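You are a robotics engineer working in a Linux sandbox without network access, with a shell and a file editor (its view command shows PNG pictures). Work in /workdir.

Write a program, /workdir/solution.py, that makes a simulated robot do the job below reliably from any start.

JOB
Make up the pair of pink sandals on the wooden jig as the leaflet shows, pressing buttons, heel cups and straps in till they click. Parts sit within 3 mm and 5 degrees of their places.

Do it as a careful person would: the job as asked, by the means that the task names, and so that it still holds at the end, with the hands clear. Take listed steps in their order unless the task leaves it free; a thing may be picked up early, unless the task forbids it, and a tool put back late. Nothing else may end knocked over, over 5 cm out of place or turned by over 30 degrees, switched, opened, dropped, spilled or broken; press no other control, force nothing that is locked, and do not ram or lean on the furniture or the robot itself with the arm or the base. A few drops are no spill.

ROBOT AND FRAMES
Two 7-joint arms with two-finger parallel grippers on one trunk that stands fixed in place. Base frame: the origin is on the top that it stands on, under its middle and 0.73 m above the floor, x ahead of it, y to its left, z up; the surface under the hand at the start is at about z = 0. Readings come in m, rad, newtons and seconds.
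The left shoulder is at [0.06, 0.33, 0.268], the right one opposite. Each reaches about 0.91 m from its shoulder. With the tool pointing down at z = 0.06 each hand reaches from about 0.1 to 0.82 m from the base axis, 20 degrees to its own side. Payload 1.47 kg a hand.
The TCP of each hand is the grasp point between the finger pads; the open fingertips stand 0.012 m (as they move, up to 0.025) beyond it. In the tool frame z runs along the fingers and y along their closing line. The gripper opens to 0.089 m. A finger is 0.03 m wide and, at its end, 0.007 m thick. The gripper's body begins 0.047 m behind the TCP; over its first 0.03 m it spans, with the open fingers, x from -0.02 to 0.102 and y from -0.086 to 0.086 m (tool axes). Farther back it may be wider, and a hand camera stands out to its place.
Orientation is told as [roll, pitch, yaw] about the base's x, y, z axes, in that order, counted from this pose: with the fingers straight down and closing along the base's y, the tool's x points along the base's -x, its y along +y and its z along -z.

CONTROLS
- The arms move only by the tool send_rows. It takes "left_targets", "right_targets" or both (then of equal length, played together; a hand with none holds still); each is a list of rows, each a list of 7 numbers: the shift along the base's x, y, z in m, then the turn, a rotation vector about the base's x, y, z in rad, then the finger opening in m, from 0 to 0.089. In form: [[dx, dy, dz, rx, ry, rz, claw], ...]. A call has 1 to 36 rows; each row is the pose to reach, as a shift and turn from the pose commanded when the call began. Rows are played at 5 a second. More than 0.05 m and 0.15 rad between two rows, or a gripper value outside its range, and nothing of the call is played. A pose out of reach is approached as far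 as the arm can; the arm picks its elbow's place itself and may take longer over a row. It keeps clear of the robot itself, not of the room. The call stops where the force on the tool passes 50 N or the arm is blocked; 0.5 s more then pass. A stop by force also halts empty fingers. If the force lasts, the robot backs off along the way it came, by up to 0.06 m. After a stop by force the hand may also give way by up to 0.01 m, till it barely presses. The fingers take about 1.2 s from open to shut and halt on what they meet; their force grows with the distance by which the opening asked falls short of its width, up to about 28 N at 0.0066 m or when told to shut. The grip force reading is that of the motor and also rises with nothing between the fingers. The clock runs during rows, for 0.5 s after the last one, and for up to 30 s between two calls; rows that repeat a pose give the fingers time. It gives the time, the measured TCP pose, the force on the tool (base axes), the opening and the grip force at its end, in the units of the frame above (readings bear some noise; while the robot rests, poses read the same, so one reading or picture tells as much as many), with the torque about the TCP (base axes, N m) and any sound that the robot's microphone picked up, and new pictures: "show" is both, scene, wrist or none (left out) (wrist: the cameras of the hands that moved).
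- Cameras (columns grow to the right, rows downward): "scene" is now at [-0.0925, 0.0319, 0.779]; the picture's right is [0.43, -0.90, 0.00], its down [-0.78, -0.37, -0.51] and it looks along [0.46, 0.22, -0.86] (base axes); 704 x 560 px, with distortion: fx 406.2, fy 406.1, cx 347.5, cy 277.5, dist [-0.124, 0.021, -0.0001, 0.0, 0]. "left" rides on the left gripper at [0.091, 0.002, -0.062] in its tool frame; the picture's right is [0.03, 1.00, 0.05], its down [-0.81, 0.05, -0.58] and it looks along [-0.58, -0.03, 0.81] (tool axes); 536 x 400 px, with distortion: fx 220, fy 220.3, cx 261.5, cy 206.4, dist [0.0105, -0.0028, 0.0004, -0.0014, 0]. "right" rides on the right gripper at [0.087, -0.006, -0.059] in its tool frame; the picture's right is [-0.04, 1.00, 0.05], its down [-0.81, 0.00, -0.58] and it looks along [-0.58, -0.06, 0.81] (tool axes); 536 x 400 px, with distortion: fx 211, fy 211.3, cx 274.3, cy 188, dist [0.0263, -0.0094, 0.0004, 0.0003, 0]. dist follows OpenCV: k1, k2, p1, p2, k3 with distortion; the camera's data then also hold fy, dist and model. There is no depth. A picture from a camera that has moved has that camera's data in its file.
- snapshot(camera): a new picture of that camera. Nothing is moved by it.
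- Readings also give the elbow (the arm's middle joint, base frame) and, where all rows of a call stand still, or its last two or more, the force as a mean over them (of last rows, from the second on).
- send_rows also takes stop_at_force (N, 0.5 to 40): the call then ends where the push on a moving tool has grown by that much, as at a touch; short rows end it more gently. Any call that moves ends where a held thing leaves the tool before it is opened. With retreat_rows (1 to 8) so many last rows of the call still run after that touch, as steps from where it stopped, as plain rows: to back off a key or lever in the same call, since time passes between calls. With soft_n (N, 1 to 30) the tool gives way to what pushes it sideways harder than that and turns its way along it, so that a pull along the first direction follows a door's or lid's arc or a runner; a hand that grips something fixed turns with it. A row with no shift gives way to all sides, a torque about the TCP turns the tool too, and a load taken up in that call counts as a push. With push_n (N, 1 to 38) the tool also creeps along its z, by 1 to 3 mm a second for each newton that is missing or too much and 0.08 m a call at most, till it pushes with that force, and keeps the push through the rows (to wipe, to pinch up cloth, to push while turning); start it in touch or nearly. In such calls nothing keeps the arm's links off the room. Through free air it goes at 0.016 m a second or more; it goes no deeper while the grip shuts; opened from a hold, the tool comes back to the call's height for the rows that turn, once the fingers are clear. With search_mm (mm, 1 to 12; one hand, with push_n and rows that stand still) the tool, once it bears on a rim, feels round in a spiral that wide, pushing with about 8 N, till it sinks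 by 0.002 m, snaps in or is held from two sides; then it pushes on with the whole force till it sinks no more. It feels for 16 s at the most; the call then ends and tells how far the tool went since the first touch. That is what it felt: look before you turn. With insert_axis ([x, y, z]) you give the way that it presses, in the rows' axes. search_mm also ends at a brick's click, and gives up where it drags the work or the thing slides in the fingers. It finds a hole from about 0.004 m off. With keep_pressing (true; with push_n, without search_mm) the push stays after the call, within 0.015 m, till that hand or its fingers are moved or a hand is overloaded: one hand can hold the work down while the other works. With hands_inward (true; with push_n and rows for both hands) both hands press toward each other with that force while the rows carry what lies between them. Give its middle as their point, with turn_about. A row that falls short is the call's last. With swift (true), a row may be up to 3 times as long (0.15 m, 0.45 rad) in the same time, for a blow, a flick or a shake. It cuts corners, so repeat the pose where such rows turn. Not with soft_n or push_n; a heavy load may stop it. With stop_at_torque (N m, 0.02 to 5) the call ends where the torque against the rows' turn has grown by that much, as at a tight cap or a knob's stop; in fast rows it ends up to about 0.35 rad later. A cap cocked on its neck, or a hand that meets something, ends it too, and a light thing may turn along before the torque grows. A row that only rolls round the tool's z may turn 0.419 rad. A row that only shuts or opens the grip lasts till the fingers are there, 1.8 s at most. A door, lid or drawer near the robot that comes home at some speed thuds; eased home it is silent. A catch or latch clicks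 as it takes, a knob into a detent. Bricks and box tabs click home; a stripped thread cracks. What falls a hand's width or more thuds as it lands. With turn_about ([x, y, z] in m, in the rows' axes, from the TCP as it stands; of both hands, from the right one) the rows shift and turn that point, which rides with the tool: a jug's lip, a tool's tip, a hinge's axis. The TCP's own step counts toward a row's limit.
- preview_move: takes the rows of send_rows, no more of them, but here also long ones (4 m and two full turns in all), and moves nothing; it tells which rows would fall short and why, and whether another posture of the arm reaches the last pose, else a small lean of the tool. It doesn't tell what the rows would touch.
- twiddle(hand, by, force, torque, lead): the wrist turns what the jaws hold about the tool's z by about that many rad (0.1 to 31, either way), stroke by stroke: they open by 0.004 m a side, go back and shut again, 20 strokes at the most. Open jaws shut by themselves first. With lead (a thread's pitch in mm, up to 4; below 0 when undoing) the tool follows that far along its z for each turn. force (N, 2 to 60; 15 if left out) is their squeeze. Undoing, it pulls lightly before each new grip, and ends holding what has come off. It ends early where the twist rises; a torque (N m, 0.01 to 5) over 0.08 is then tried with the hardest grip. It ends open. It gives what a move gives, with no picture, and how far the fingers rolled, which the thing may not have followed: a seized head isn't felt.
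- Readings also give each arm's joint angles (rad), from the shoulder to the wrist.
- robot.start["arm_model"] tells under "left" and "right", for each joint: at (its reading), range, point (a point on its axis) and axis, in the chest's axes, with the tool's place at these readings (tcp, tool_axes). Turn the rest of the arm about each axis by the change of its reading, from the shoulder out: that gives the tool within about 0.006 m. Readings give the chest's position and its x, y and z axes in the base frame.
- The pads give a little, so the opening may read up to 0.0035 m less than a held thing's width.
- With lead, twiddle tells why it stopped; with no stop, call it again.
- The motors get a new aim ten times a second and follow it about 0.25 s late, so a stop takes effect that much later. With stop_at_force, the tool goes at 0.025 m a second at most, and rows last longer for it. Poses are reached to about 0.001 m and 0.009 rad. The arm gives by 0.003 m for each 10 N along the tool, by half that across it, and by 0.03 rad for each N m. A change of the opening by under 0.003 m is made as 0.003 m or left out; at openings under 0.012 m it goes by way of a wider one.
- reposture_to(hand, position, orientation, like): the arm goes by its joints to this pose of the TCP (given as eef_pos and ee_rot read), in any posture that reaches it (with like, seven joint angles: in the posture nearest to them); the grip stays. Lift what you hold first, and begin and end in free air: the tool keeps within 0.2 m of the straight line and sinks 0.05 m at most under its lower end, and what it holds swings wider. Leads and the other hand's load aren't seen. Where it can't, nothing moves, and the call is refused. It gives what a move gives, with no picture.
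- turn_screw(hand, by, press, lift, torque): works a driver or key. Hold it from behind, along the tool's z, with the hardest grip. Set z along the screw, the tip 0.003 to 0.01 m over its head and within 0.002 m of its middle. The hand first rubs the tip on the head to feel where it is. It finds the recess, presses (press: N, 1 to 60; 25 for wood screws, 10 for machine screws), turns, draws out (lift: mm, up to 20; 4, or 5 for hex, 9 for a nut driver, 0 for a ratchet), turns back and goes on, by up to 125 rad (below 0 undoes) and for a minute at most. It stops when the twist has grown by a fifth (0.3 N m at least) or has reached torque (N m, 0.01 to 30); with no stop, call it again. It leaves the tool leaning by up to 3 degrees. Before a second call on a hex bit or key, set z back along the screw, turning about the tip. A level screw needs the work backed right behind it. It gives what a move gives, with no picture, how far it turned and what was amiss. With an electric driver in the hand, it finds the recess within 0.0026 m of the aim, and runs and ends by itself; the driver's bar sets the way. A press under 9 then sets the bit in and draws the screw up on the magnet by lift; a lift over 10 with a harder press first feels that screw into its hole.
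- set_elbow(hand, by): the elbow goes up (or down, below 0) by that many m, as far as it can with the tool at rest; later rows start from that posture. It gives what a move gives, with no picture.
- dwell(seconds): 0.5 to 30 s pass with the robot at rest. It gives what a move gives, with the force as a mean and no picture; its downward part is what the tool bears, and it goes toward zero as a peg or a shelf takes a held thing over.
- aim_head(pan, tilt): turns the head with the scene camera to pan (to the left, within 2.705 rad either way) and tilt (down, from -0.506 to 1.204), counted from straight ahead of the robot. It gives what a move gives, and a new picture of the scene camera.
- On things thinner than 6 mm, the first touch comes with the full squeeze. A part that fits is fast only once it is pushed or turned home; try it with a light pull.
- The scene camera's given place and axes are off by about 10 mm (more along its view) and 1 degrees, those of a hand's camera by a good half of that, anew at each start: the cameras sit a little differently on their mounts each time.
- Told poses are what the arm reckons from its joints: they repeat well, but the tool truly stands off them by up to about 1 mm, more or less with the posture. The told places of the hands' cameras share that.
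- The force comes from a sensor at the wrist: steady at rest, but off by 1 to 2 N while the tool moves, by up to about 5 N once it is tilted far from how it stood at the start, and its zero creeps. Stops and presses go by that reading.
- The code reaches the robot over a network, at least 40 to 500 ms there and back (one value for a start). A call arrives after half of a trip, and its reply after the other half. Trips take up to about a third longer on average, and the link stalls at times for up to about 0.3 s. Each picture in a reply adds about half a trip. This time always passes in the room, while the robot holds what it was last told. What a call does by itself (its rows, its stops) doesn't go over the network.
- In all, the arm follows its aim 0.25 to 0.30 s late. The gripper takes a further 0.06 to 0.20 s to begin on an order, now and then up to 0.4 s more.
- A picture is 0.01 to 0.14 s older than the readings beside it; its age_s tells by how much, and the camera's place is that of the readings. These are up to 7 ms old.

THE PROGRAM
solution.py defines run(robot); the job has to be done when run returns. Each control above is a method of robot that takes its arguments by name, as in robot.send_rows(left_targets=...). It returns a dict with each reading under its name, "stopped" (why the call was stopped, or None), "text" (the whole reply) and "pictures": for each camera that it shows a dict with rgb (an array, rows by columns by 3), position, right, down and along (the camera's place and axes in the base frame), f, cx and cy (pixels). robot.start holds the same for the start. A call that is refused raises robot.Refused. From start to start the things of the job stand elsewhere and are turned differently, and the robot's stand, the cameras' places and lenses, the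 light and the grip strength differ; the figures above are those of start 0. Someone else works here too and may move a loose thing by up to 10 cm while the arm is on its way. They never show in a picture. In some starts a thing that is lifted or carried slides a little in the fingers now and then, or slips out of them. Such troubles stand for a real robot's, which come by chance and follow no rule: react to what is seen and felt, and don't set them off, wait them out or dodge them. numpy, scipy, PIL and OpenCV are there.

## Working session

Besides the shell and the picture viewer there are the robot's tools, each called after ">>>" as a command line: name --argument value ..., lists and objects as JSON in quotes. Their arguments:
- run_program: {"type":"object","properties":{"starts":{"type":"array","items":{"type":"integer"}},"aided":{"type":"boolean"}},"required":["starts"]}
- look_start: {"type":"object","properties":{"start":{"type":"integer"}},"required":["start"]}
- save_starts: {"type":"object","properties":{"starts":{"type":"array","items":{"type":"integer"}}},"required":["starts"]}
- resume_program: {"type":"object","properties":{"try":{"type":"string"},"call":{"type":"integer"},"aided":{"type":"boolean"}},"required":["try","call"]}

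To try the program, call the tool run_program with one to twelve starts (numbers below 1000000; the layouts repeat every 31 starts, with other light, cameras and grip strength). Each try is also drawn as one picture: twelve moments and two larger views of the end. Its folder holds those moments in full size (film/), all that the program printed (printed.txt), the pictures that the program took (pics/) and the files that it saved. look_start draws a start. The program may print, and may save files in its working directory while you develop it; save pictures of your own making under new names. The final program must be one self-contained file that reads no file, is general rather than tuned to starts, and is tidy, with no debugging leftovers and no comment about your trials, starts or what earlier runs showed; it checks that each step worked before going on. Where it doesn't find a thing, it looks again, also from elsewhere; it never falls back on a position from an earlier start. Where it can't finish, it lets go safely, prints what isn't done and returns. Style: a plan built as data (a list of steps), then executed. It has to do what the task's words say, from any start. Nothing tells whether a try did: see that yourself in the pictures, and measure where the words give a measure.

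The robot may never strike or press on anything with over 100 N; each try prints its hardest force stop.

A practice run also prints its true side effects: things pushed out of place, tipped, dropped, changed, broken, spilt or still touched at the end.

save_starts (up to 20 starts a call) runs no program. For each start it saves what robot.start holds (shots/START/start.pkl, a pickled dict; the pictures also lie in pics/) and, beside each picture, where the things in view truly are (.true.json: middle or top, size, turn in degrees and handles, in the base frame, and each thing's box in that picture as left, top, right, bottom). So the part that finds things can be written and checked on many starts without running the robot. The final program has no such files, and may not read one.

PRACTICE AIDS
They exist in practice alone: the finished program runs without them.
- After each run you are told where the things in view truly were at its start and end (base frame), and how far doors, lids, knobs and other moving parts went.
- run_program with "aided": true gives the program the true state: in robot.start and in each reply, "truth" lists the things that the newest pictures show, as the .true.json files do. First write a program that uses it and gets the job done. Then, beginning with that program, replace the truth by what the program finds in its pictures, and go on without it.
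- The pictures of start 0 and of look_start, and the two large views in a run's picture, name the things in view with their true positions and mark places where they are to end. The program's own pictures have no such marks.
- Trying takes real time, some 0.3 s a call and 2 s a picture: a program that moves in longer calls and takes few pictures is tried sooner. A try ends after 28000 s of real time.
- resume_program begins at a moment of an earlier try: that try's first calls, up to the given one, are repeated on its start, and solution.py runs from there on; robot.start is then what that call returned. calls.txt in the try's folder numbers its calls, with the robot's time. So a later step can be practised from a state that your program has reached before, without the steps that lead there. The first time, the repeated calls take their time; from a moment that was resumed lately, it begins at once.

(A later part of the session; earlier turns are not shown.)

>>> run_program --starts '[267,268,269,270,271,272,273,274,275,276,277,294]'

```text
start 267: the program ran to its end; ended at 1675 s after 994 calls; force stops 0; side effects: none; picture: runs/106_start267/film.png
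truly, at the start (base frame, m): left black outsole middle [0.294, 0.205, 0.011], turned -19.0 degrees; left cork midsole middle [0.336, 0.297, 0.0], turned -11.0 degrees; left cream footbed middle [0.352, 0.403, -0.002], turned 13.0 degrees; right black outsole middle [0.291, -0.136, 0.011], turned 10.0 degrees; right cork midsole middle [0.307, -0.261, 0.0], turned 1.0 degrees; right cream footbed middle [0.333, -0.347, -0.002], turned 2.0 degrees; teal cushion button middle [0.259, 0.114, -0.002], turned -83.0 degrees; teal cushion button middle [0.294, -0.045, -0.002], turned 148.0 degrees; pink heel cup middle [0.502, 0.224, 0.018], turned -3.0 degrees; pink buckle strap middle [0.638, 0.29, 0.003], turned 178.0 degrees; pink flower strap middle [0.629, 0.404, 0.003], turned -168.0 degrees; teal cushion button middle [0.198, -0.024, -0.002], turned -65.0 degrees; teal cushion button middle [0.158, 0.225, -0.002], turned 132.0 degrees; pink heel cup middle [0.554, -0.279, 0.013], turned -95.0 degrees; pink buckle strap middle [0.352, -0.424, 0.003], turned 163.0 degrees; pink flower strap middle [0.574, -0.36, 0.003], turned 52.0 degrees
truly, at the end (base frame, m): left black outsole middle [0.412, 0.087, 0.024], turned -3.0 degrees; left cork midsole middle [0.412, 0.087, 0.022], turned -3.0 degrees; left cream footbed middle [0.412, 0.087, 0.032], turned -3.0 degrees; right black outsole middle [0.405, -0.025, 0.024], turned -3.0 degrees; right cork midsole middle [0.405, -0.025, 0.022], turned -2.0 degrees; right cream footbed middle [0.405, -0.025, 0.032], turned -3.0 degrees; teal cushion button middle [0.429, 0.087, 0.041], turned -45.0 degrees; teal cushion button middle [0.35, -0.023, 0.041], turned -66.0 degrees; pink heel cup middle [0.357, 0.09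, 0.049], turned -3.0 degrees; pink buckle strap middle [0.405, 0.09, 0.054], turned -3.0 degrees; pink flower strap middle [0.451, 0.085, 0.049], turned 177.0 degrees; teal cushion button middle [0.422, -0.027, 0.041], turned -152.0 degrees; teal cushion button middle [0.357, 0.091, 0.041], turned 52.0 degrees; pink heel cup middle [0.35, -0.023, 0.049], turned -3.0 degrees; pink buckle strap middle [0.398, -0.028, 0.054], turned -3.0 degrees; pink flower strap middle [0.445, -0.027, 0.049], turned -3.0 degrees
Setback: stopped in row 8 (left hand): the held thing left the tool; the commanded pose is now the measured one
Setback: stopped in row 6 (right hand): the held thing left the tool; the commanded pose is now the measured one
Setback: the fingers didn't close on the button
Both sandals are made up.

start 268: the program ran to its end; ended at 1365 s after 903 calls; force stops 0; side effects: none; picture: runs/106_start268/film.png
truly, at the start (base frame, m): left black outsole middle [0.284, 0.165, 0.009], turned -4.0 degrees; left cork midsole middle [0.224, 0.264, -0.002], turned 5.0 degrees; left cream footbed middle [0.4, -0.393, -0.004], turned 107.0 degrees; right black outsole middle [0.275, -0.165, 0.009], turned 16.0 degrees; right cork midsole middle [0.248, 0.381, -0.002], turned -172.0 degrees; right cream footbed middle [0.213, -0.297, -0.004], turned 173.0 degrees; teal cushion button middle [0.136, -0.093, -0.004], turned 139.0 degrees; teal cushion button middle [0.184, 0.042, -0.004], turned -32.0 degrees; pink heel cup middle [0.115, 0.053, 0.011], turned -139.0 degrees; pink buckle strap middle [0.448, 0.276, 0.021], turned 2.0 degrees; pink flower strap middle [0.563, 0.308, 0.001], turned 108.0 degrees; teal cushion button middle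 [0.234, -0.068, -0.004], turned -97.0 degrees; teal cushion button middle [0.245, -0.11, -0.004], turned 175.0 degrees; pink heel cup middle [0.459, -0.195, 0.016], turned 2.0 degrees; pink buckle strap middle [0.568, -0.379, 0.0], turned 25.0 degrees; pink flower strap middle [0.302, -0.399, 0.001], turned -47.0 degrees
truly, at the end (base frame, m): left black outsole middle [0.369, 0.055, 0.022], turned 2.0 degrees; left cork midsole middle [0.369, 0.055, 0.02], turned 2.0 degrees; left cream footbed middle [0.369, 0.055, 0.03], turned 3.0 degrees; right black outsole middle [0.374, -0.059, 0.022], turned 2.0 degrees; right cork midsole middle [0.373, -0.059, 0.02], turned 1.0 degrees; right cream footbed middle [0.373, -0.059, 0.03], turned 1.0 degrees; teal cushion button middle [0.391, -0.059, 0.04], turned -140.0 degrees; teal cushion button middle [0.313, 0.053, 0.04], turned 4.0 degrees; pink heel cup middle [0.313, 0.053, 0.047], turned 3.0 degrees; pink buckle strap middle [0.362, 0.057, 0.053], turned -178.0 degrees; pink flower strap middle [0.409, 0.056, 0.047], turned 3.0 degrees; teal cushion button middle [0.387, 0.056, 0.04], turned -7.0 degrees; teal cushion button middle [0.318, -0.061, 0.04], turned 47.0 degrees; pink heel cup middle [0.318, -0.06, 0.047], turned 1.0 degrees; pink buckle strap middle [0.366, -0.062, 0.053], turned 1.0 degrees; pink flower strap middle [0.413, -0.058, 0.047], turned 1.0 degrees
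Both sandals are made up.

start 269: the program ran to its end; ended at 1461 s after 899 calls; force stops 0; side effects: none; picture: runs/106_start269/film.png
truly, at the start (base frame, m): left black outsole middle [0.234, -0.043, 0.008], turned 168.0 degrees; left cork midsole middle [0.323, 0.445, -0.003], turned -14.0 degrees; left cream footbed middle [0.244, -0.213, -0.005], turned -2.0 degrees; right black outsole middle [0.222, 0.333, 0.008], turned -153.0 degrees; right cork midsole middle [0.307, -0.129, -0.003], turned 10.0 degrees; right cream footbed middle [0.333, 0.53, -0.005], turned 161.0 degrees; teal cushion button middle [0.132, 0.17, -0.005], turned 141.0 degrees; pink heel cup middle [0.48, 0.337, 0.015], turned -3.0 degrees; pink buckle strap middle [0.589, 0.331, 0.0], turned -162.0 degrees; pink flower strap middle [0.661, 0.434, 0.0], turned -97.0 degrees; teal cushion button middle [0.377, -0.017, -0.005], turned -115.0 degrees; teal cushion button middle [0.153, 0.099, -0.005], turned 85.0 degrees; pink heel cup middle [0.463, -0.059, 0.015], turned -3.0 degrees; pink buckle strap middle [0.518, -0.245, 0.0], turned 15.0 degrees; pink flower strap middle [0.461, -0.221, 0.014], turned -3.0 degrees; sandal leaflet middle [0.624, 0.058, 0.119], turned -90.0 degrees
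truly, at the end (base frame, m): left black outsole middle [0.393, 0.197, 0.021], turned -3.0 degrees; left cork midsole middle [0.393, 0.198, 0.019], turned -2.0 degrees; left cream footbed middle [0.393, 0.197, 0.029], turned -2.0 degrees; right black outsole middle [0.389, 0.086, 0.021], turned -2.0 degrees; right cork midsole middle [0.389, 0.086, 0.019], turned -2.0 degrees; right cream footbed middle [0.389, 0.086, 0.029], turned -2.0 degrees; teal cushion button middle [0.339, 0.2, 0.038], turned -175.0 degrees; pink heel cup middle [0.339, 0.2, 0.046], turned -2.0 degrees; pink buckle strap middle [0.387, 0.201, 0.051], turned -2.0 degrees; pink flower strap middle [0.432, 0.196, 0.046], turned 177.0 degrees; teal cushion button middle [0.334, 0.087, 0.038], turned -36.0 degrees; teal cushion button middle [0.406, 0.084, 0.038], turned -102.0 degrees; pink heel cup middle [0.334, 0.087, 0.046], turned -2.0 degrees; pink buckle strap middle [0.382, 0.083, 0.051], turned -2.0 degrees; pink flower strap middle [0.428, 0.085, 0.046], turned 178.0 degrees; blue hand screw middle [0.357, 0.709, 0.03], turned -93.0 degrees
Setback: the heel cup doesn't sit on its seat
Both sandals are made up.

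start 270: the program ran to its end; ended at 1349 s after 811 calls; force stops 0; side effects: none; picture: runs/106_start270/film.png
truly, at the start (base frame, m): left black outsole middle [0.222, 0.221, 0.01], turned -15.0 degrees; left cork midsole middle [0.251, -0.352, -0.002], turned 22.0 degrees; left cream footbed middle [0.306, 0.435, -0.004], turned 4.0 degrees; right black outsole middle [0.247, -0.104, 0.01], turned -180.0 degrees; right cork midsole middle [0.217, 0.326, -0.002], turned -171.0 degrees; right cream footbed middle [0.217, -0.251, -0.004], turned 16.0 degrees; teal cushion button middle [0.128, 0.093, -0.004], turned 19.0 degrees; teal cushion button middle [0.24, 0.126, -0.004], turned 174.0 degrees; pink heel cup middle [0.529, 0.45, 0.012], turned -139.0 degrees; pink buckle strap middle [0.439, 0.333, 0.022], turned 3.0 degrees; pink flower strap middle [0.566, 0.341, 0.002], turned 39.0 degrees; teal cushion button middle [0.344, -0.253, -0.004], turned -159.0 degrees; teal cushion button middle [0.245, -0.008, -0.004], turned -84.0 degrees; pink heel cup middle [0.577, -0.243, 0.012], turned -61.0 degrees; pink buckle strap middle [0.439, -0.085, 0.018], turned -63.0 degrees; pink flower strap middle [0.47, -0.394, 0.002], turned -88.0 degrees
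truly, at the end (base frame, m): left black outsole middle [0.366, 0.113, 0.024], turned 3.0 degrees; left cork midsole middle [0.366, 0.114, 0.021], turned 4.0 degrees; left cream footbed middle [0.366, 0.113, 0.032], turned 3.0 degrees; right black outsole middle [0.373, -0.006, 0.024], turned 4.0 degrees; right cork midsole middle [0.373, -0.007, 0.021], turned 4.0 degrees; right cream footbed middle [0.373, -0.006, 0.032], turned 4.0 degrees; teal cushion button middle [0.384, 0.115, 0.042], turned 110.0 degrees; teal cushion button middle [0.307, 0.11, 0.042], turned 96.0 degrees; pink heel cup middle [0.307, 0.111, 0.051], turned 3.0 degrees; pink buckle strap middle [0.358, 0.116, 0.056], turned 3.0 degrees; pink flower strap middle [0.408, 0.115, 0.05], turned 3.0 degrees; teal cushion button middle [0.315, -0.011, 0.042], turned 57.0 degrees; teal cushion button middle [0.391, -0.006, 0.042], turned 82.0 degrees; pink heel cup middle [0.315, -0.01, 0.051], turned 4.0 degrees; pink buckle strap middle [0.366, -0.01, 0.056], turned 4.0 degrees; pink flower strap middle [0.415, -0.003, 0.05], turned 4.0 degrees
Both sandals are made up.

start 271: the program ran to its end; ended at 1508 s after 907 calls; force stops 0; side effects: none; picture: runs/106_start271/film.png
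truly, at the start (base frame, m): left black outsole middle [0.128, 0.078, 0.01], turned -65.0 degrees; left cork midsole middle [0.292, 0.283, -0.002], turned 7.0 degrees; left cream footbed middle [0.208, 0.371, -0.004], turned 10.0 degrees; right black outsole middle [0.332, -0.187, 0.01], turned 19.0 degrees; right cork midsole middle [0.337, -0.288, -0.002], turned 28.0 degrees; right cream footbed middle [0.293, -0.412, -0.004], turned 28.0 degrees; teal cushion button middle [0.292, 0.181, -0.004], turned 175.0 degrees; teal cushion button middle [0.205, -0.043, -0.004], turned 115.0 degrees; pink heel cup middle [0.457, 0.199, 0.017], turned 6.0 degrees; pink buckle strap middle [0.549, 0.383, 0.001], turned 1.0 degrees; pink flower strap middle [0.582, 0.308, 0.002], turned 147.0 degrees; teal cushion button middle [0.244, -0.044, -0.004], turned 145.0 degrees; teal cushion button middle [0.224, 0.069, -0.004], turned -134.0 degrees; pink heel cup middle [0.64, -0.356, 0.013], turned -152.0 degrees; pink buckle strap middle [0.616, -0.226, 0.001], turned -21.0 degrees; pink flower strap middle [0.518, -0.356, 0.017], turned 6.0 degrees
truly, at the end (base frame, m): left black outsole middle [0.39, 0.06, 0.024], turned 6.0 degrees; left cork midsole middle [0.39, 0.06, 0.021], turned 6.0 degrees; left cream footbed middle [0.389, 0.059, 0.033], turned 6.0 degrees; right black outsole middle [0.403, -0.059, 0.024], turned 6.0 degrees; right cork midsole middle [0.403, -0.059, 0.021], turned 6.0 degrees; right cream footbed middle [0.403, -0.059, 0.033], turned 6.0 degrees; teal cushion button middle [0.331, 0.054, 0.042], turned -115.0 degrees; teal cushion button middle [0.422, -0.058, 0.042], turned 162.0 degrees; pink heel cup middle [0.331, 0.053, 0.051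], turned 6.0 degrees; pink buckle strap middle [0.382, 0.062, 0.056], turned 6.0 degrees; pink flower strap middle [0.432, 0.064, 0.05], turned 7.0 degrees; teal cushion button middle [0.345, -0.065, 0.042], turned -164.0 degrees; teal cushion button middle [0.408, 0.062, 0.042], turned -152.0 degrees; pink heel cup middle [0.345, -0.066, 0.051], turned 6.0 degrees; pink buckle strap middle [0.396, -0.063, 0.056], turned 6.0 degrees; pink flower strap middle [0.445, -0.054, 0.05], turned 6.0 degrees
Setback: stopped in row 27 (left hand): the held thing left the tool; the commanded pose is now the measured one
Both sandals are made up.

start 272: the program ran to its end; ended at 1103 s after 898 calls; force stops 1, the hardest at 141 N; side effects: none; picture: runs/106_start272/film.png
truly, at the start (base frame, m): left black outsole middle [0.263, 0.208, 0.013], turned 0.0 degrees; left cork midsole middle [0.242, 0.339, 0.001], turned 6.0 degrees; left cream footbed middle [0.223, 0.425, -0.001], turned 11.0 degrees; right black outsole middle [0.21, -0.147, 0.013], turned -165.0 degrees; right cork midsole middle [0.337, -0.218, 0.001], turned 3.0 degrees; right cream footbed middle [0.277, -0.343, -0.001], turned -8.0 degrees; teal cushion button middle [0.09, 0.209, -0.001], turned -120.0 degrees; teal cushion button middle [0.11, 0.074, -0.001], turned -10.0 degrees; pink heel cup middle [0.419, 0.252, 0.02], turned 6.0 degrees; pink buckle strap middle [0.488, 0.489, 0.004], turned -176.0 degrees; pink flower strap middle [0.552, 0.355, 0.005], turned -22.0 degrees; teal cushion button middle [0.112, -0.004, -0.001], turned 53.0 degrees; teal cushion button middle [0.167, -0.003, -0.001], turned -141.0 degrees; pink heel cup middle [0.554, -0.262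, 0.016], turned -79.0 degrees; pink buckle strap middle [0.656, -0.293, 0.004], turned -180.0 degrees; pink flower strap middle [0.369, -0.097, 0.005], turned -31.0 degrees
truly, at the end (base frame, m): left black outsole middle [0.355, 0.113, 0.027], turned 6.0 degrees; left cork midsole middle [0.355, 0.113, 0.025], turned 5.0 degrees; left cream footbed middle [0.355, 0.113, 0.036], turned 6.0 degrees; right black outsole middle [0.366, -0.006, 0.027], turned 6.0 degrees; right cork midsole middle [0.366, -0.006, 0.025], turned 6.0 degrees; right cream footbed middle [0.365, -0.006, 0.036], turned 7.0 degrees; teal cushion button middle [0.296, 0.107, 0.046], turned -106.0 degrees; teal cushion button middle [0.373, 0.116, 0.046], turned -32.0 degrees; pink heel cup middle [0.296, 0.108, 0.054], turned 6.0 degrees; pink buckle strap middle [0.347, 0.116, 0.059], turned 6.0 degrees; pink flower strap middle [0.397, 0.117, 0.054], turned 6.0 degrees; teal cushion button middle [0.307, -0.013, 0.046], turned -17.0 degrees; teal cushion button middle [0.384, -0.005, 0.046], turned -173.0 degrees; pink heel cup middle [0.307, -0.013, 0.054], turned 7.0 degrees; pink buckle strap middle [0.358, -0.01, 0.059], turned 7.0 degrees; pink flower strap middle [0.407, -0.001, 0.054], turned 7.0 degrees
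Both sandals are made up.

start 273: the program ran to its end; ended at 1465 s after 1004 calls; force stops 0; side effects: none; picture: runs/106_start273/film.png
truly, at the start (base frame, m): left black outsole middle [0.336, 0.181, 0.008], turned 26.0 degrees; left cork midsole middle [0.357, 0.296, -0.003], turned -8.0 degrees; left cream footbed middle [0.2, -0.383, -0.005], turned 165.0 degrees; right black outsole middle [0.303, -0.196, 0.008], turned -15.0 degrees; right cork midsole middle [0.234, -0.282, -0.003], turned -15.0 degrees; right cream footbed middle [0.295, 0.407, -0.005], turned 173.0 degrees; teal cushion button middle [0.223, 0.03, -0.005], turned -40.0 degrees; teal cushion button middle [0.183, -0.063, -0.005], turned 30.0 degrees; pink heel cup middle [0.101, 0.173, 0.01], turned 8.0 degrees; pink buckle strap middle [0.612, 0.221, 0.0], turned 156.0 degrees; pink flower strap middle [0.588, 0.341, 0.0], turned 180.0 degrees; teal cushion button middle [0.167, 0.083, -0.005], turned -38.0 degrees; teal cushion button middle [0.258, -0.034, -0.005], turned -95.0 degrees; pink heel cup middle [0.581, -0.308, 0.01], turned -42.0 degrees; pink buckle strap middle [0.43, -0.292, 0.02], turned -8.0 degrees; pink flower strap middle [0.567, -0.462, 0.0], turned -47.0 degrees
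truly, at the end (base frame, m): left black outsole middle [0.392, 0.047, 0.021], turned -8.0 degrees; left cork midsole middle [0.391, 0.047, 0.019], turned -8.0 degrees; left cream footbed middle [0.391, 0.047, 0.029], turned -7.0 degrees; right black outsole middle [0.376, -0.062, 0.021], turned -9.0 degrees; right cork midsole middle [0.376, -0.063, 0.019], turned -9.0 degrees; right cream footbed middle [0.376, -0.062, 0.029], turned -9.0 degrees; teal cushion button middle [0.322, -0.054, 0.038], turned -57.0 degrees; pink heel cup middle [0.338, 0.055, 0.045], turned -7.0 degrees; pink buckle strap middle [0.385, 0.051, 0.05], turned -7.0 degrees; pink flower strap middle [0.43, 0.042, 0.045], turned -8.0 degrees; teal cushion button middle [0.338, 0.055, 0.038], turned 106.0 degrees; teal cushion button middle [0.392, -0.066, 0.038], turned -142.0 degrees; pink heel cup middle [0.323, -0.054, 0.045], turned -9.0 degrees; pink buckle strap middle [0.369, -0.064, 0.05], turned -9.0 degrees; pink flower strap middle [0.414, -0.068, 0.045], turned -10.0 degrees; blue hand screw middle [0.406, 0.56, 0.033], turned -98.0 degrees
Setback: the button wasn't where it was expected
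Setback: the fingers didn't close on the button
Setback: the fingers didn't close on the button
Both sandals are made up.

start 274: the program ran to its end; ended at 1334 s after 938 calls; force stops 0; side effects: none; picture: runs/106_start274/film.png
truly, at the start (base frame, m): left black outsole middle [0.245, 0.654, 0.016], turned 8.0 degrees; left cork midsole middle [0.164, 0.738, 0.004], turned 9.0 degrees; left cream footbed middle [0.278, 0.061, 0.002], turned -139.0 degrees; right black outsole middle [0.286, 0.296, 0.016], turned 1.0 degrees; right cork midsole middle [0.299, 0.188, 0.004], turned 12.0 degrees; right cream footbed middle [0.202, 0.856, 0.002], turned -178.0 degrees; teal cushion button middle [0.006, 0.525, 0.002], turned 21.0 degrees; teal cushion button middle [0.15, 0.561, 0.002], turned -7.0 degrees; pink heel cup middle [0.064, 0.513, 0.019], turned 19.0 degrees; pink buckle strap middle [0.491, 0.824, 0.007], turned -32.0 degrees; pink flower strap middle [0.376, 0.853, 0.023], turned 6.0 degrees; teal cushion button middle [0.076, 0.624, 0.002], turned -138.0 degrees; teal cushion button middle [0.151, 0.442, 0.002], turned 55.0 degrees; pink heel cup middle [0.429, 0.298, 0.023], turned 6.0 degrees; pink buckle strap middle [0.443, 0.214, 0.029], turned 6.0 degrees; pink flower strap middle [0.571, 0.21, 0.008], turned -48.0 degrees
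truly, at the end (base frame, m): left black outsole middle [0.322, 0.539, 0.03], turned 6.0 degrees; left cork midsole middle [0.322, 0.539, 0.028], turned 6.0 degrees; left cream footbed middle [0.322, 0.538, 0.039], turned 6.0 degrees; right black outsole middle [0.335, 0.417, 0.03], turned 6.0 degrees; right cork midsole middle [0.335, 0.417, 0.028], turned 5.0 degrees; right cream footbed middle [0.335, 0.416, 0.039], turned 5.0 degrees; teal cushion button middle [0.354, 0.418, 0.049], turned -4.0 degrees; teal cushion button middle [0.341, 0.541, 0.049], turned -19.0 degrees; pink heel cup middle [0.263, 0.533, 0.057], turned 6.0 degrees; pink buckle strap middle [0.314, 0.541, 0.063], turned 6.0 degrees; pink flower strap middle [0.365, 0.543, 0.057], turned -174.0 degrees; teal cushion button middle [0.263, 0.533, 0.049], turned 169.0 degrees; teal cushion button middle [0.276, 0.41, 0.049], turned 8.0 degrees; pink heel cup middle [0.276, 0.41, 0.057], turned 5.0 degrees; pink buckle strap middle [0.328, 0.412, 0.063], turned 5.0 degrees; pink flower strap middle [0.378, 0.42, 0.057], turned 5.0 degrees
Setback: stopped in row 6 (left hand): the held thing left the tool; the commanded pose is now the measured one
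Setback: stopped in row 2 (left hand): the held thing left the tool; the commanded pose is now the measured one
Both sandals are made up.

start 275: the program ran to its end; ended at 1121 s after 811 calls; force stops 1, the hardest at 58 N; side effects: none; picture: runs/106_start275/film.png
truly, at the start (base frame, m): left black outsole middle [0.433, 0.44, 0.013], turned -23.0 degrees; left cork midsole middle [0.298, 0.004, 0.001], turned 167.0 degrees; left cream footbed middle [0.48, 0.616, -0.001], turned -26.0 degrees; right black outsole middle [0.291, 0.101, 0.013], turned -23.0 degrees; right cork midsole middle [0.458, 0.529, 0.001], turned 163.0 degrees; right cream footbed middle [0.278, -0.098, -0.001], turned 10.0 degrees; teal cushion button middle [0.3, 0.461, -0.001], turned -19.0 degrees; teal cushion button middle [0.182, 0.265, -0.001], turned 148.0 degrees; pink heel cup middle [0.583, 0.416, 0.02], turned -13.0 degrees; pink buckle strap middle [0.607, 0.497, 0.026], turned -13.0 degrees; pink flower strap middle [0.741, 0.479, 0.005], turned 164.0 degrees; teal cushion button middle [0.314, 0.189, -0.001], turned 161.0 degrees; teal cushion button middle [0.261, 0.294, -0.001], turned 139.0 degrees; pink heel cup middle [0.54, -0.114, 0.016], turned 164.0 degrees; pink buckle strap middle [0.484, -0.039, 0.026], turned -13.0 degrees; pink flower strap middle [0.463, -0.129, 0.02], turned -13.0 degrees
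truly, at the end (base frame, m): left black outsole middle [0.475, 0.309, 0.027], turned -13.0 degrees; left cork midsole middle [0.475, 0.309, 0.025], turned -13.0 degrees; left cream footbed middle [0.475, 0.309, 0.036], turned -12.0 degrees; right black outsole middle [0.448, 0.189, 0.027], turned -12.0 degrees; right cork midsole middle [0.448, 0.189, 0.025], turned -13.0 degrees; right cream footbed middle [0.447, 0.189, 0.036], turned -13.0 degrees; teal cushion button middle [0.417, 0.323, 0.046], turned -60.0 degrees; teal cushion button middle [0.466, 0.185, 0.046], turned -125.0 degrees; pink heel cup middle [0.418, 0.322, 0.054], turned -12.0 degrees; pink buckle strap middle [0.469, 0.314, 0.06], turned -13.0 degrees; pink flower strap middle [0.517, 0.3, 0.054], turned -12.0 degrees; teal cushion button middle [0.389, 0.201, 0.046], turned -131.0 degrees; teal cushion button middle [0.493, 0.305, 0.046], turned -18.0 degrees; pink heel cup middle [0.39, 0.201, 0.054], turned -12.0 degrees; pink buckle strap middle [0.44, 0.188, 0.06], turned -13.0 degrees; pink flower strap middle [0.489, 0.18, 0.054], turned 167.0 degrees
Setback: stopped in row 4 (right hand): the held thing left the tool; the commanded pose is now the measured one
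Setback: stopped in row 8 (left hand): the held thing left the tool; the commanded pose is now the measured one
Both sandals are made up.

start 276: the program ran to its end; ended at 1620 s after 1013 calls; force stops 1, the hardest at 91 N; side effects: none; picture: runs/106_start276/film.png
truly, at the start (base frame, m): left black outsole middle [0.389, 0.482, 0.015], turned 9.0 degrees; left cork midsole middle [0.417, 0.595, 0.003], turned -22.0 degrees; left cream footbed middle [0.489, 0.717, 0.0], turned -90.0 degrees; right black outsole middle [0.361, 0.122, 0.015], turned -18.0 degrees; right cork midsole middle [0.347, 0.018, 0.003], turned -15.0 degrees; right cream footbed middle [0.239, -0.081, 0.0], turned -27.0 degrees; teal cushion button middle [0.266, 0.314, 0.001], turned -49.0 degrees; teal cushion button middle [0.211, 0.129, 0.001], turned 147.0 degrees; pink heel cup middle [0.723, 0.535, 0.017], turned -15.0 degrees; pink buckle strap middle [0.711, 0.644, 0.006], turned 158.0 degrees; pink flower strap middle [0.611, 0.654, 0.022], turned -9.0 degrees; teal cushion button middle [0.17, 0.25, 0.001], turned -22.0 degrees; teal cushion button middle [0.242, 0.281, 0.001], turned 15.0 degrees; pink heel cup middle [0.626, 0.005, 0.017], turned 132.0 degrees; pink buckle strap middle [0.328, 0.327, 0.006], turned 78.0 degrees; pink flower strap middle [0.11, 0.175, 0.006], turned 66.0 degrees
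truly, at the end (base frame, m): left black outsole middle [0.476, 0.366, 0.029], turned -9.0 degrees; left cork midsole middle [0.476, 0.366, 0.027], turned -10.0 degrees; left cream footbed middle [0.476, 0.365, 0.038], turned -9.0 degrees; right black outsole middle [0.456, 0.243, 0.029], turned -10.0 degrees; right cork midsole middle [0.456, 0.243, 0.027], turned -10.0 degrees; right cream footbed middle [0.455, 0.242, 0.038], turned -10.0 degrees; teal cushion button middle [0.417, 0.376, 0.048], turned -95.0 degrees; teal cushion button middle [0.396, 0.252, 0.048], turned -61.0 degrees; pink heel cup middle [0.417, 0.376, 0.057], turned -9.0 degrees; pink buckle strap middle [0.469, 0.37, 0.062], turned -9.0 degrees; pink flower strap middle [0.519, 0.358, 0.057], turned 171.0 degrees; teal cushion button middle [0.474, 0.239, 0.048], turned 77.0 degrees; teal cushion button middle [0.495, 0.363, 0.048], turned -4.0 degrees; pink heel cup middle [0.396, 0.252, 0.057], turned -11.0 degrees; pink buckle strap middle [0.448, 0.24, 0.062], turned -10.0 degrees; pink flower strap middle [0.498, 0.235, 0.057], turned -10.0 degrees
Setback: the outsole wasn't where it was expected
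Setback: the outsole wasn't where it was expected
Setback: the midsole wasn't where it was expected
Both sandals are made up.

start 277: the program ran to its end; ended at 1170 s after 886 calls; force stops 0; side effects: none; picture: runs/106_start277/film.png
truly, at the start (base frame, m): left black outsole middle [0.237, 0.232, 0.013], turned 11.0 degrees; left cork midsole middle [0.318, 0.331, 0.002], turned -21.0 degrees; left cream footbed middle [0.256, -0.237, 0.0], turned -15.0 degrees; right black outsole middle [0.282, -0.111, 0.013], turned -27.0 degrees; right cork midsole middle [0.21, -0.331, 0.002], turned -13.0 degrees; right cream footbed middle [0.351, 0.448, 0.0], turned 2.0 degrees; teal cushion button middle [0.079, 0.031, 0.0], turned 151.0 degrees; pink heel cup middle [0.466, 0.252, 0.019], turned -5.0 degrees; pink buckle strap middle [0.478, 0.329, 0.024], turned -5.0 degrees; pink flower strap middle [0.562, 0.388, 0.005], turned -164.0 degrees; teal cushion button middle [0.167, 0.148, 0.0], turned -22.0 degrees; teal cushion button middle [0.228, -0.02, 0.0], turned 7.0 degrees; pink heel cup middle [0.433, -0.141, 0.019], turned -5.0 degrees; pink buckle strap middle [0.114, -0.167, 0.004], turned 95.0 degrees; pink flower strap middle [0.346, -0.363, 0.005], turned -9.0 degrees; steel flange middle [0.428, -0.405, 0.0], turned -131.0 degrees
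truly, at the end (base frame, m): left black outsole middle [0.374, 0.119, 0.026], turned -4.0 degrees; left cork midsole middle [0.374, 0.118, 0.024], turned -4.0 degrees; left cream footbed middle [0.373, 0.119, 0.034], turned -4.0 degrees; right black outsole middle [0.365, 0.005, 0.026], turned -6.0 degrees; right cork midsole middle [0.364, 0.005, 0.024], turned -6.0 degrees; right cream footbed middle [0.364, 0.006, 0.034], turned -6.0 degrees; teal cushion button middle [0.382, 0.003, 0.043], turned 3.0 degrees; teal cushion button middle [0.391, 0.118, 0.043], turned 28.0 degrees; pink heel cup middle [0.318, 0.123, 0.051], turned -4.0 degrees; pink buckle strap middle [0.367, 0.122, 0.056], turned -4.0 degrees; pink flower strap middle [0.413, 0.116, 0.051], turned 176.0 degrees; teal cushion button middle [0.318, 0.123, 0.043], turned 135.0 degrees; teal cushion button middle [0.309, 0.011, 0.043], turned -177.0 degrees; pink heel cup middle [0.309, 0.011, 0.051], turned -6.0 degrees; pink buckle strap middle [0.357, 0.003, 0.056], turned -7.0 degrees; pink flower strap middle [0.404, 0.002, 0.051], turned -6.0 degrees
Both sandals are made up.

start 294: the program ran to its end; ended at 1157 s after 946 calls; force stops 0; side effects: none; picture: runs/106_start294/film.png
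truly, at the start (base frame, m): left black outsole middle [0.372, 0.558, 0.017], turned -6.0 degrees; left cork midsole middle [0.4, 0.769, 0.005], turned -5.0 degrees; left cream footbed middle [0.237, -0.007, 0.003], turned -13.0 degrees; right black outsole middle [0.289, 0.228, 0.017], turned -12.0 degrees; right cork midsole middle [0.368, 0.678, 0.005], turned 167.0 degrees; right cream footbed middle [0.329, 0.121, 0.003], turned 0.0 degrees; teal cushion button middle [0.154, 0.5, 0.003], turned -151.0 degrees; teal cushion button middle [0.179, 0.352, 0.003], turned -172.0 degrees; pink heel cup middle [0.531, 0.547, 0.024], turned -8.0 degrees; pink buckle strap middle [0.723, 0.626, 0.008], turned -29.0 degrees; pink flower strap middle [0.56, 0.726, 0.024], turned -8.0 degrees; teal cushion button middle [0.282, 0.512, 0.003], turned -80.0 degrees; teal cushion button middle [0.185, 0.159, 0.003], turned -179.0 degrees; pink heel cup middle [0.584, 0.079, 0.02], turned 54.0 degrees; pink buckle strap middle [0.445, -0.093, 0.008], turned 149.0 degrees; pink flower strap middle [0.596, -0.045, 0.008], turned 76.0 degrees
truly, at the end (base frame, m): left black outsole middle [0.434, 0.433, 0.032], turned -8.0 degrees; left cork midsole middle [0.434, 0.433, 0.029], turned -8.0 degrees; left cream footbed middle [0.434, 0.433, 0.04], turned -7.0 degrees; right black outsole middle [0.418, 0.31, 0.032], turned -7.0 degrees; right cork midsole middle [0.418, 0.31, 0.029], turned -7.0 degrees; right cream footbed middle [0.418, 0.31, 0.04], turned -7.0 degrees; teal cushion button middle [0.453, 0.431, 0.05], turned 94.0 degrees; teal cushion button middle [0.437, 0.307, 0.05], turned -92.0 degrees; pink heel cup middle [0.374, 0.441, 0.059], turned -7.0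 degrees; pink buckle strap middle [0.427, 0.437, 0.065], turned 173.0 degrees; pink flower strap middle [0.477, 0.427, 0.059], turned 173.0 degrees; teal cushion button middle [0.374, 0.441, 0.05], turned -59.0 degrees; teal cushion button middle [0.358, 0.317, 0.05], turned 142.0 degrees; pink heel cup middle [0.358, 0.316, 0.059], turned -7.0 degrees; pink buckle strap middle [0.41, 0.307, 0.065], turned 173.0 degrees; pink flower strap middle [0.462, 0.305, 0.059], turned -7.0 degrees
Setback: stopped in row 4 (left hand): the held thing left the tool; the commanded pose is now the measured one
Setback: the arm fell short
Setback: the left arm finds no way down
Both sandals are made up.
```

```bash
cd /workdir; for s in 272 275 276; do echo == $s; head -3 runs/106_start$s/calls.txt | cut -c1-300; grep -n -i "force on\|passed\|over 50\|blocked\|backed\| N" runs/106_start$s/calls.txt | grep -v "grown" | cut -c1-400 | head -10; done
```

```text
== 272
1 0.1 s preview_move
2 2.1 s send_rows
3 2.2 s preview_move
== 275
1 0.2 s preview_move
2 2.5 s send_rows
3 2.8 s preview_move
== 276
1 0.3 s preview_move
2 2.6 s send_rows
3 3.0 s preview_move
```

```bash
cd /workdir && wc -l src/* dev/* && grep -n "^def \|^class \|^    def " solution.py | sed -n 1,260p | cut -c1-120
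```

```text
    89 src/00_head.py
    75 src/10_mesh.py
   136 src/11_shapes.py
   298 src/20_arm.py
   175 src/25_view.py
   131 src/30_fit.py
   285 src/40_find.py
   143 src/50_bench.py
   259 src/60_plan.py
   599 src/70_work.py
    58 src/90_run.py
    29 dev/again.py
    27 dev/cyc.py
    22 dev/cyc2.py
    24 dev/cyc3.py
    23 dev/cyc4.py
    10 dev/cyc5.py
    22 dev/data.py
    27 dev/far.py
     1 dev/first.py
    22 dev/full.py
    16 dev/held.py
    76 dev/mech.py
    66 dev/mech2.py
     1 dev/model.py
    23 dev/near.py
     6 dev/peek.py
    21 dev/poptest.py
    19 dev/probe.py
    23 dev/rec.py
    26 dev/replay.py
    23 dev/s231.py
    22 dev/s260.py
    19 dev/stack.py
    17 dev/stack2.py
    24 dev/stack3.py
    11 dev/state.py
     5 dev/stub.py
    23 dev/stuck.py
    19 dev/survey.py
    23 dev/sw.py
    21 dev/wig.py
  2939 total
26:def rot(vector):
30:def rotvec(matrix):
34:def frame(place=(0, 0, 0), axes=np.eye(3)):
40:def inv(pose):
44:def apply(pose, points):
48:def nudged(pose, step):
53:def gap(goal, pose):
58:def raised(pose, height):
62:def withdrawn(tool, height):
68:def at_height(pose, height):
72:def unit(vectors):
76:def levelling(up):
82:def bearing(vector):
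86:def wrapped(angle):
100:class Shape:
107:    def __init__(self, lofts, marks=()):
150:def joined(pieces):
156:def oblong(x, y, z, length, width):
160:def circle(x, y, z, radius, corners=16):
185:def outline(side):
192:def sole_shape(kind, side):
210:def jig_shape():
218:def tab(x, y, length, width):
224:def strap_shape(kind):
239:def cup_shape():
251:def button_shape():
269:def fingertip(opening):
274:def hand_shape(opening):
285:def hand_points(width):
289:    def section(back, thickness, across, along):
312:class Setback(Exception):
316:def flipped(joints):
321:def plain(joints):
327:class Arm:
330:    def __init__(self, robot, name):
345:    def read(self, reply):
357:    def pose(self):
360:    def chain(self, joints):
370:    def solve(self, goal, joints):
389:    def extents(self, tools):
397:    def strain(self, tools):
403:    def intrusion(self, points):
409:    def posture(self, goal):
422:    def curves(self, goal, joints):
438:    def aims(self, legs, pace):
452:    def rows(self, aims):
461:    def move(self, *legs, claw=None, pace=0.048, rest=0, **options):
468:    def play(self, aims, **options):
477:    def track(self, aim):
488:    def yielding(self, force):
493:    def shifted(self, by, push=0):
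498:    def dab(self, leg):
503:    def settle(self, goal):
512:    def sag(self, joints):
519:    def raise_elbow(self):
528:    def course(self, aims):
538:    def stretch(self, postures):
543:    def cruise(self, legs, pace):
551:    def can_follow(self, *legs):
555:    def keeps_posture(self, legs, joints):
562:    def reposture(self, goal, joints):
569:    def swing(self, goal, joints):
579:    def lookout(self, heading, distance, turn, lean, height):
584:    def aloft(self, pose, height):
589:    def facing(self, target, distance, yaw, lean):
595:    def look(self):
601:def told_camera(picture):
605:class Grid:
608:    def __init__(self, low, high, step, pose=np.eye(4)):
612:    def places(self, cells):
615:    def cells(self, places):
619:    def hull(self, places):
625:class View:
628:    def __init__(self, arm, picture):
642:    def update(self):
654:    def project(self, points):
658:    def rays(self, pixels):
661:    def shows(self, pixels):
667:    def flatten(self, image, grid, height=0):
674:    def tint(self, material):
682:    def shadow(self, shape, pose, scale):
692:def balance_colours(arm, views):
703:def feature_tracks(views):
732:def calibrate(arms, views):
738:    def settings(state):
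742:    def locate(state):
779:def first_hits(rays, triangles):
792:class Contour:
795:    def __init__(self, view, shape, pose, scale, screens):
832:    def search(self, span):
857:    def misses(self, pose, scale):
862:def contours(views, shape, pose, scale, span, screens=()):
870:class Fit:
877:    def __init__(self, views, shape, guess, scale, slack, spans=SPANS, screens=(), axes=np.eye(3)):
919:class Part:
922:    def __init__(self, kind, side, fit):
930:    def middle(self):
934:    def skin(self):
938:    def triangles(self):
942:def cover(view, parts):
948:def grounded(part, views, table, screens=()):
963:def best_views(views, place, count):
969:def edge_field(views, grid, height):
981:def outline_matches(field, grid, loops, count):
997:def board_rim(size):
1003:def find_jig(views, low, high, spots):
1020:def find_racks(views, jig):
1034:def find_leaflet(views, jig):
1045:def sole_kind(views, pose):
1054:def find_soles(views, low, high, jig, known, height, leans):
1074:def coloured_points(views, material, low, high, table):
1084:def button_by_hole(views, button, screens):
1102:class Blob:
1106:    def __init__(self, views, material, centre, known):
1119:    def poses(self, shape, scale, turns, floor, ceiling):
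1141:    def identify(self, scale, table):
1161:def unexplained(points, views, part):
1172:def find_small_parts(views, material, low, high, jig, known):
1199:class Bench:
1206:    def __init__(self, jig, parts):
1215:    def missing(self):
1218:    def lacks(self, kinds):
1221:    def admit(self, found, least):
1228:    def take_stock(self, views, low, high):
1243:    def clutter(self, views, known):
1255:    def chart(self, views, arms):
1274:    def on(self, seat):
1277:    def on_jig(self, part):
1280:    def confirm(self, views, part, least, slack=1):
1298:class Relief:
1301:    def __init__(self, bench, without=None):
1314:    def sunk(self, points, margin):
1319:    def free_spots(self, radius, arms, count):
1340:def sole_pinches(kind, side):
1375:def twins(part, pose, fineness=1):
1383:class Grips:
1386:    def __init__(self, kind, side, scale):
1396:    def variants(shape, scale, pinch, fineness):
1417:class Planner:
1420:    def __init__(self, bench, arms, part, mishaps):
1424:    def hardship(self, tools, bodies):
1432:    def distrust(self, arm, tools):
1439:    def costs(self, pose, bare=False):
1456:    def taking(self, pose):
1460:    def fitting(self, pose):
1464:    def stages(self):
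1476:    def awkwardness(self, arm, tool):
1487:    def cheapest(self, poses, taking, putting, starts, seats):
1516:    def transfer(self, seat):
1532:    def righting(self, stages):
1545:    def refuge(self, hold):
1556:    def strokes(self, way, length):
1578:    def stroke(self):
1604:def cheapest_path(costs, first, last):
1616:class Hold:
1619:    def __init__(self, arm, part, width):
1625:    def kept(self):
1630:    def measure(self, view):
1652:    def overhang(self, relief, pose):
1658:class Scout:
1661:    def __init__(self, robot):
1666:    def route(self, arm, curve):
1696:    def follow(self, arm, goal, joints):
1708:    def travel(self, arm, goal):
1723:    def park(self, arm):
1731:    def go(self, arm, goal, claw=None):
1742:    def look_at(self, place, distance, count):
1764:    def survey(self):
1782:    def take_in(self, views):
1790:    def seek(self, part):
1819:class Maker(Scout):
1822:    def __init__(self, robot):
1827:    def astray(self, part, news):
1832:    def base(self, seat):
1836:    def pose_of(self, seat):
1839:    def misfit(self, part, seat):
1845:    def choose(self, seat):
1856:    def covers(self, part):
1860:    def place(self, seat):
1886:    def verify(self, arm, part, least, slack=1):
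1891:    def hover(self, arm, tool, width, part):
1901:    def slide(self, part, stroke):
1911:    def pick(self, part, transfer):
1930:    def carry(self, *legs, pace=0.015):
1934:    def release(self):
1942:    def set_down(self, pose):
1954:    def over(self, seat, twist, height, aside=(0, 0)):
1958:    def sight(self, seat, twist):
1971:    def offer(self, seat, twist, aside):
1995:    def insert(self, seat, twist):
2015:    def touching(self, part, spot, opening, closing=Y):
2027:    def press(self, seat):
2052:    def offset(self, seat):
2058:    def arrange(self, parts, pose):
2063:    def locate(self, parts):
2082:    def shift(self, parts, goal):
2104:    def fitted(self, sandal):
2109:    def straighten(self, sandal):
2125:    def heed_pops(self, sandal):
2136:    def inspect(self, seat):
2141:    def put_back(self):
2152:    def let_go(self):
2163:    def seek_strays(self):
2188:def describe(step):
2193:def open_steps(bench):
2200:def run(robot):
2203:    def attempt(action, *arguments):
```

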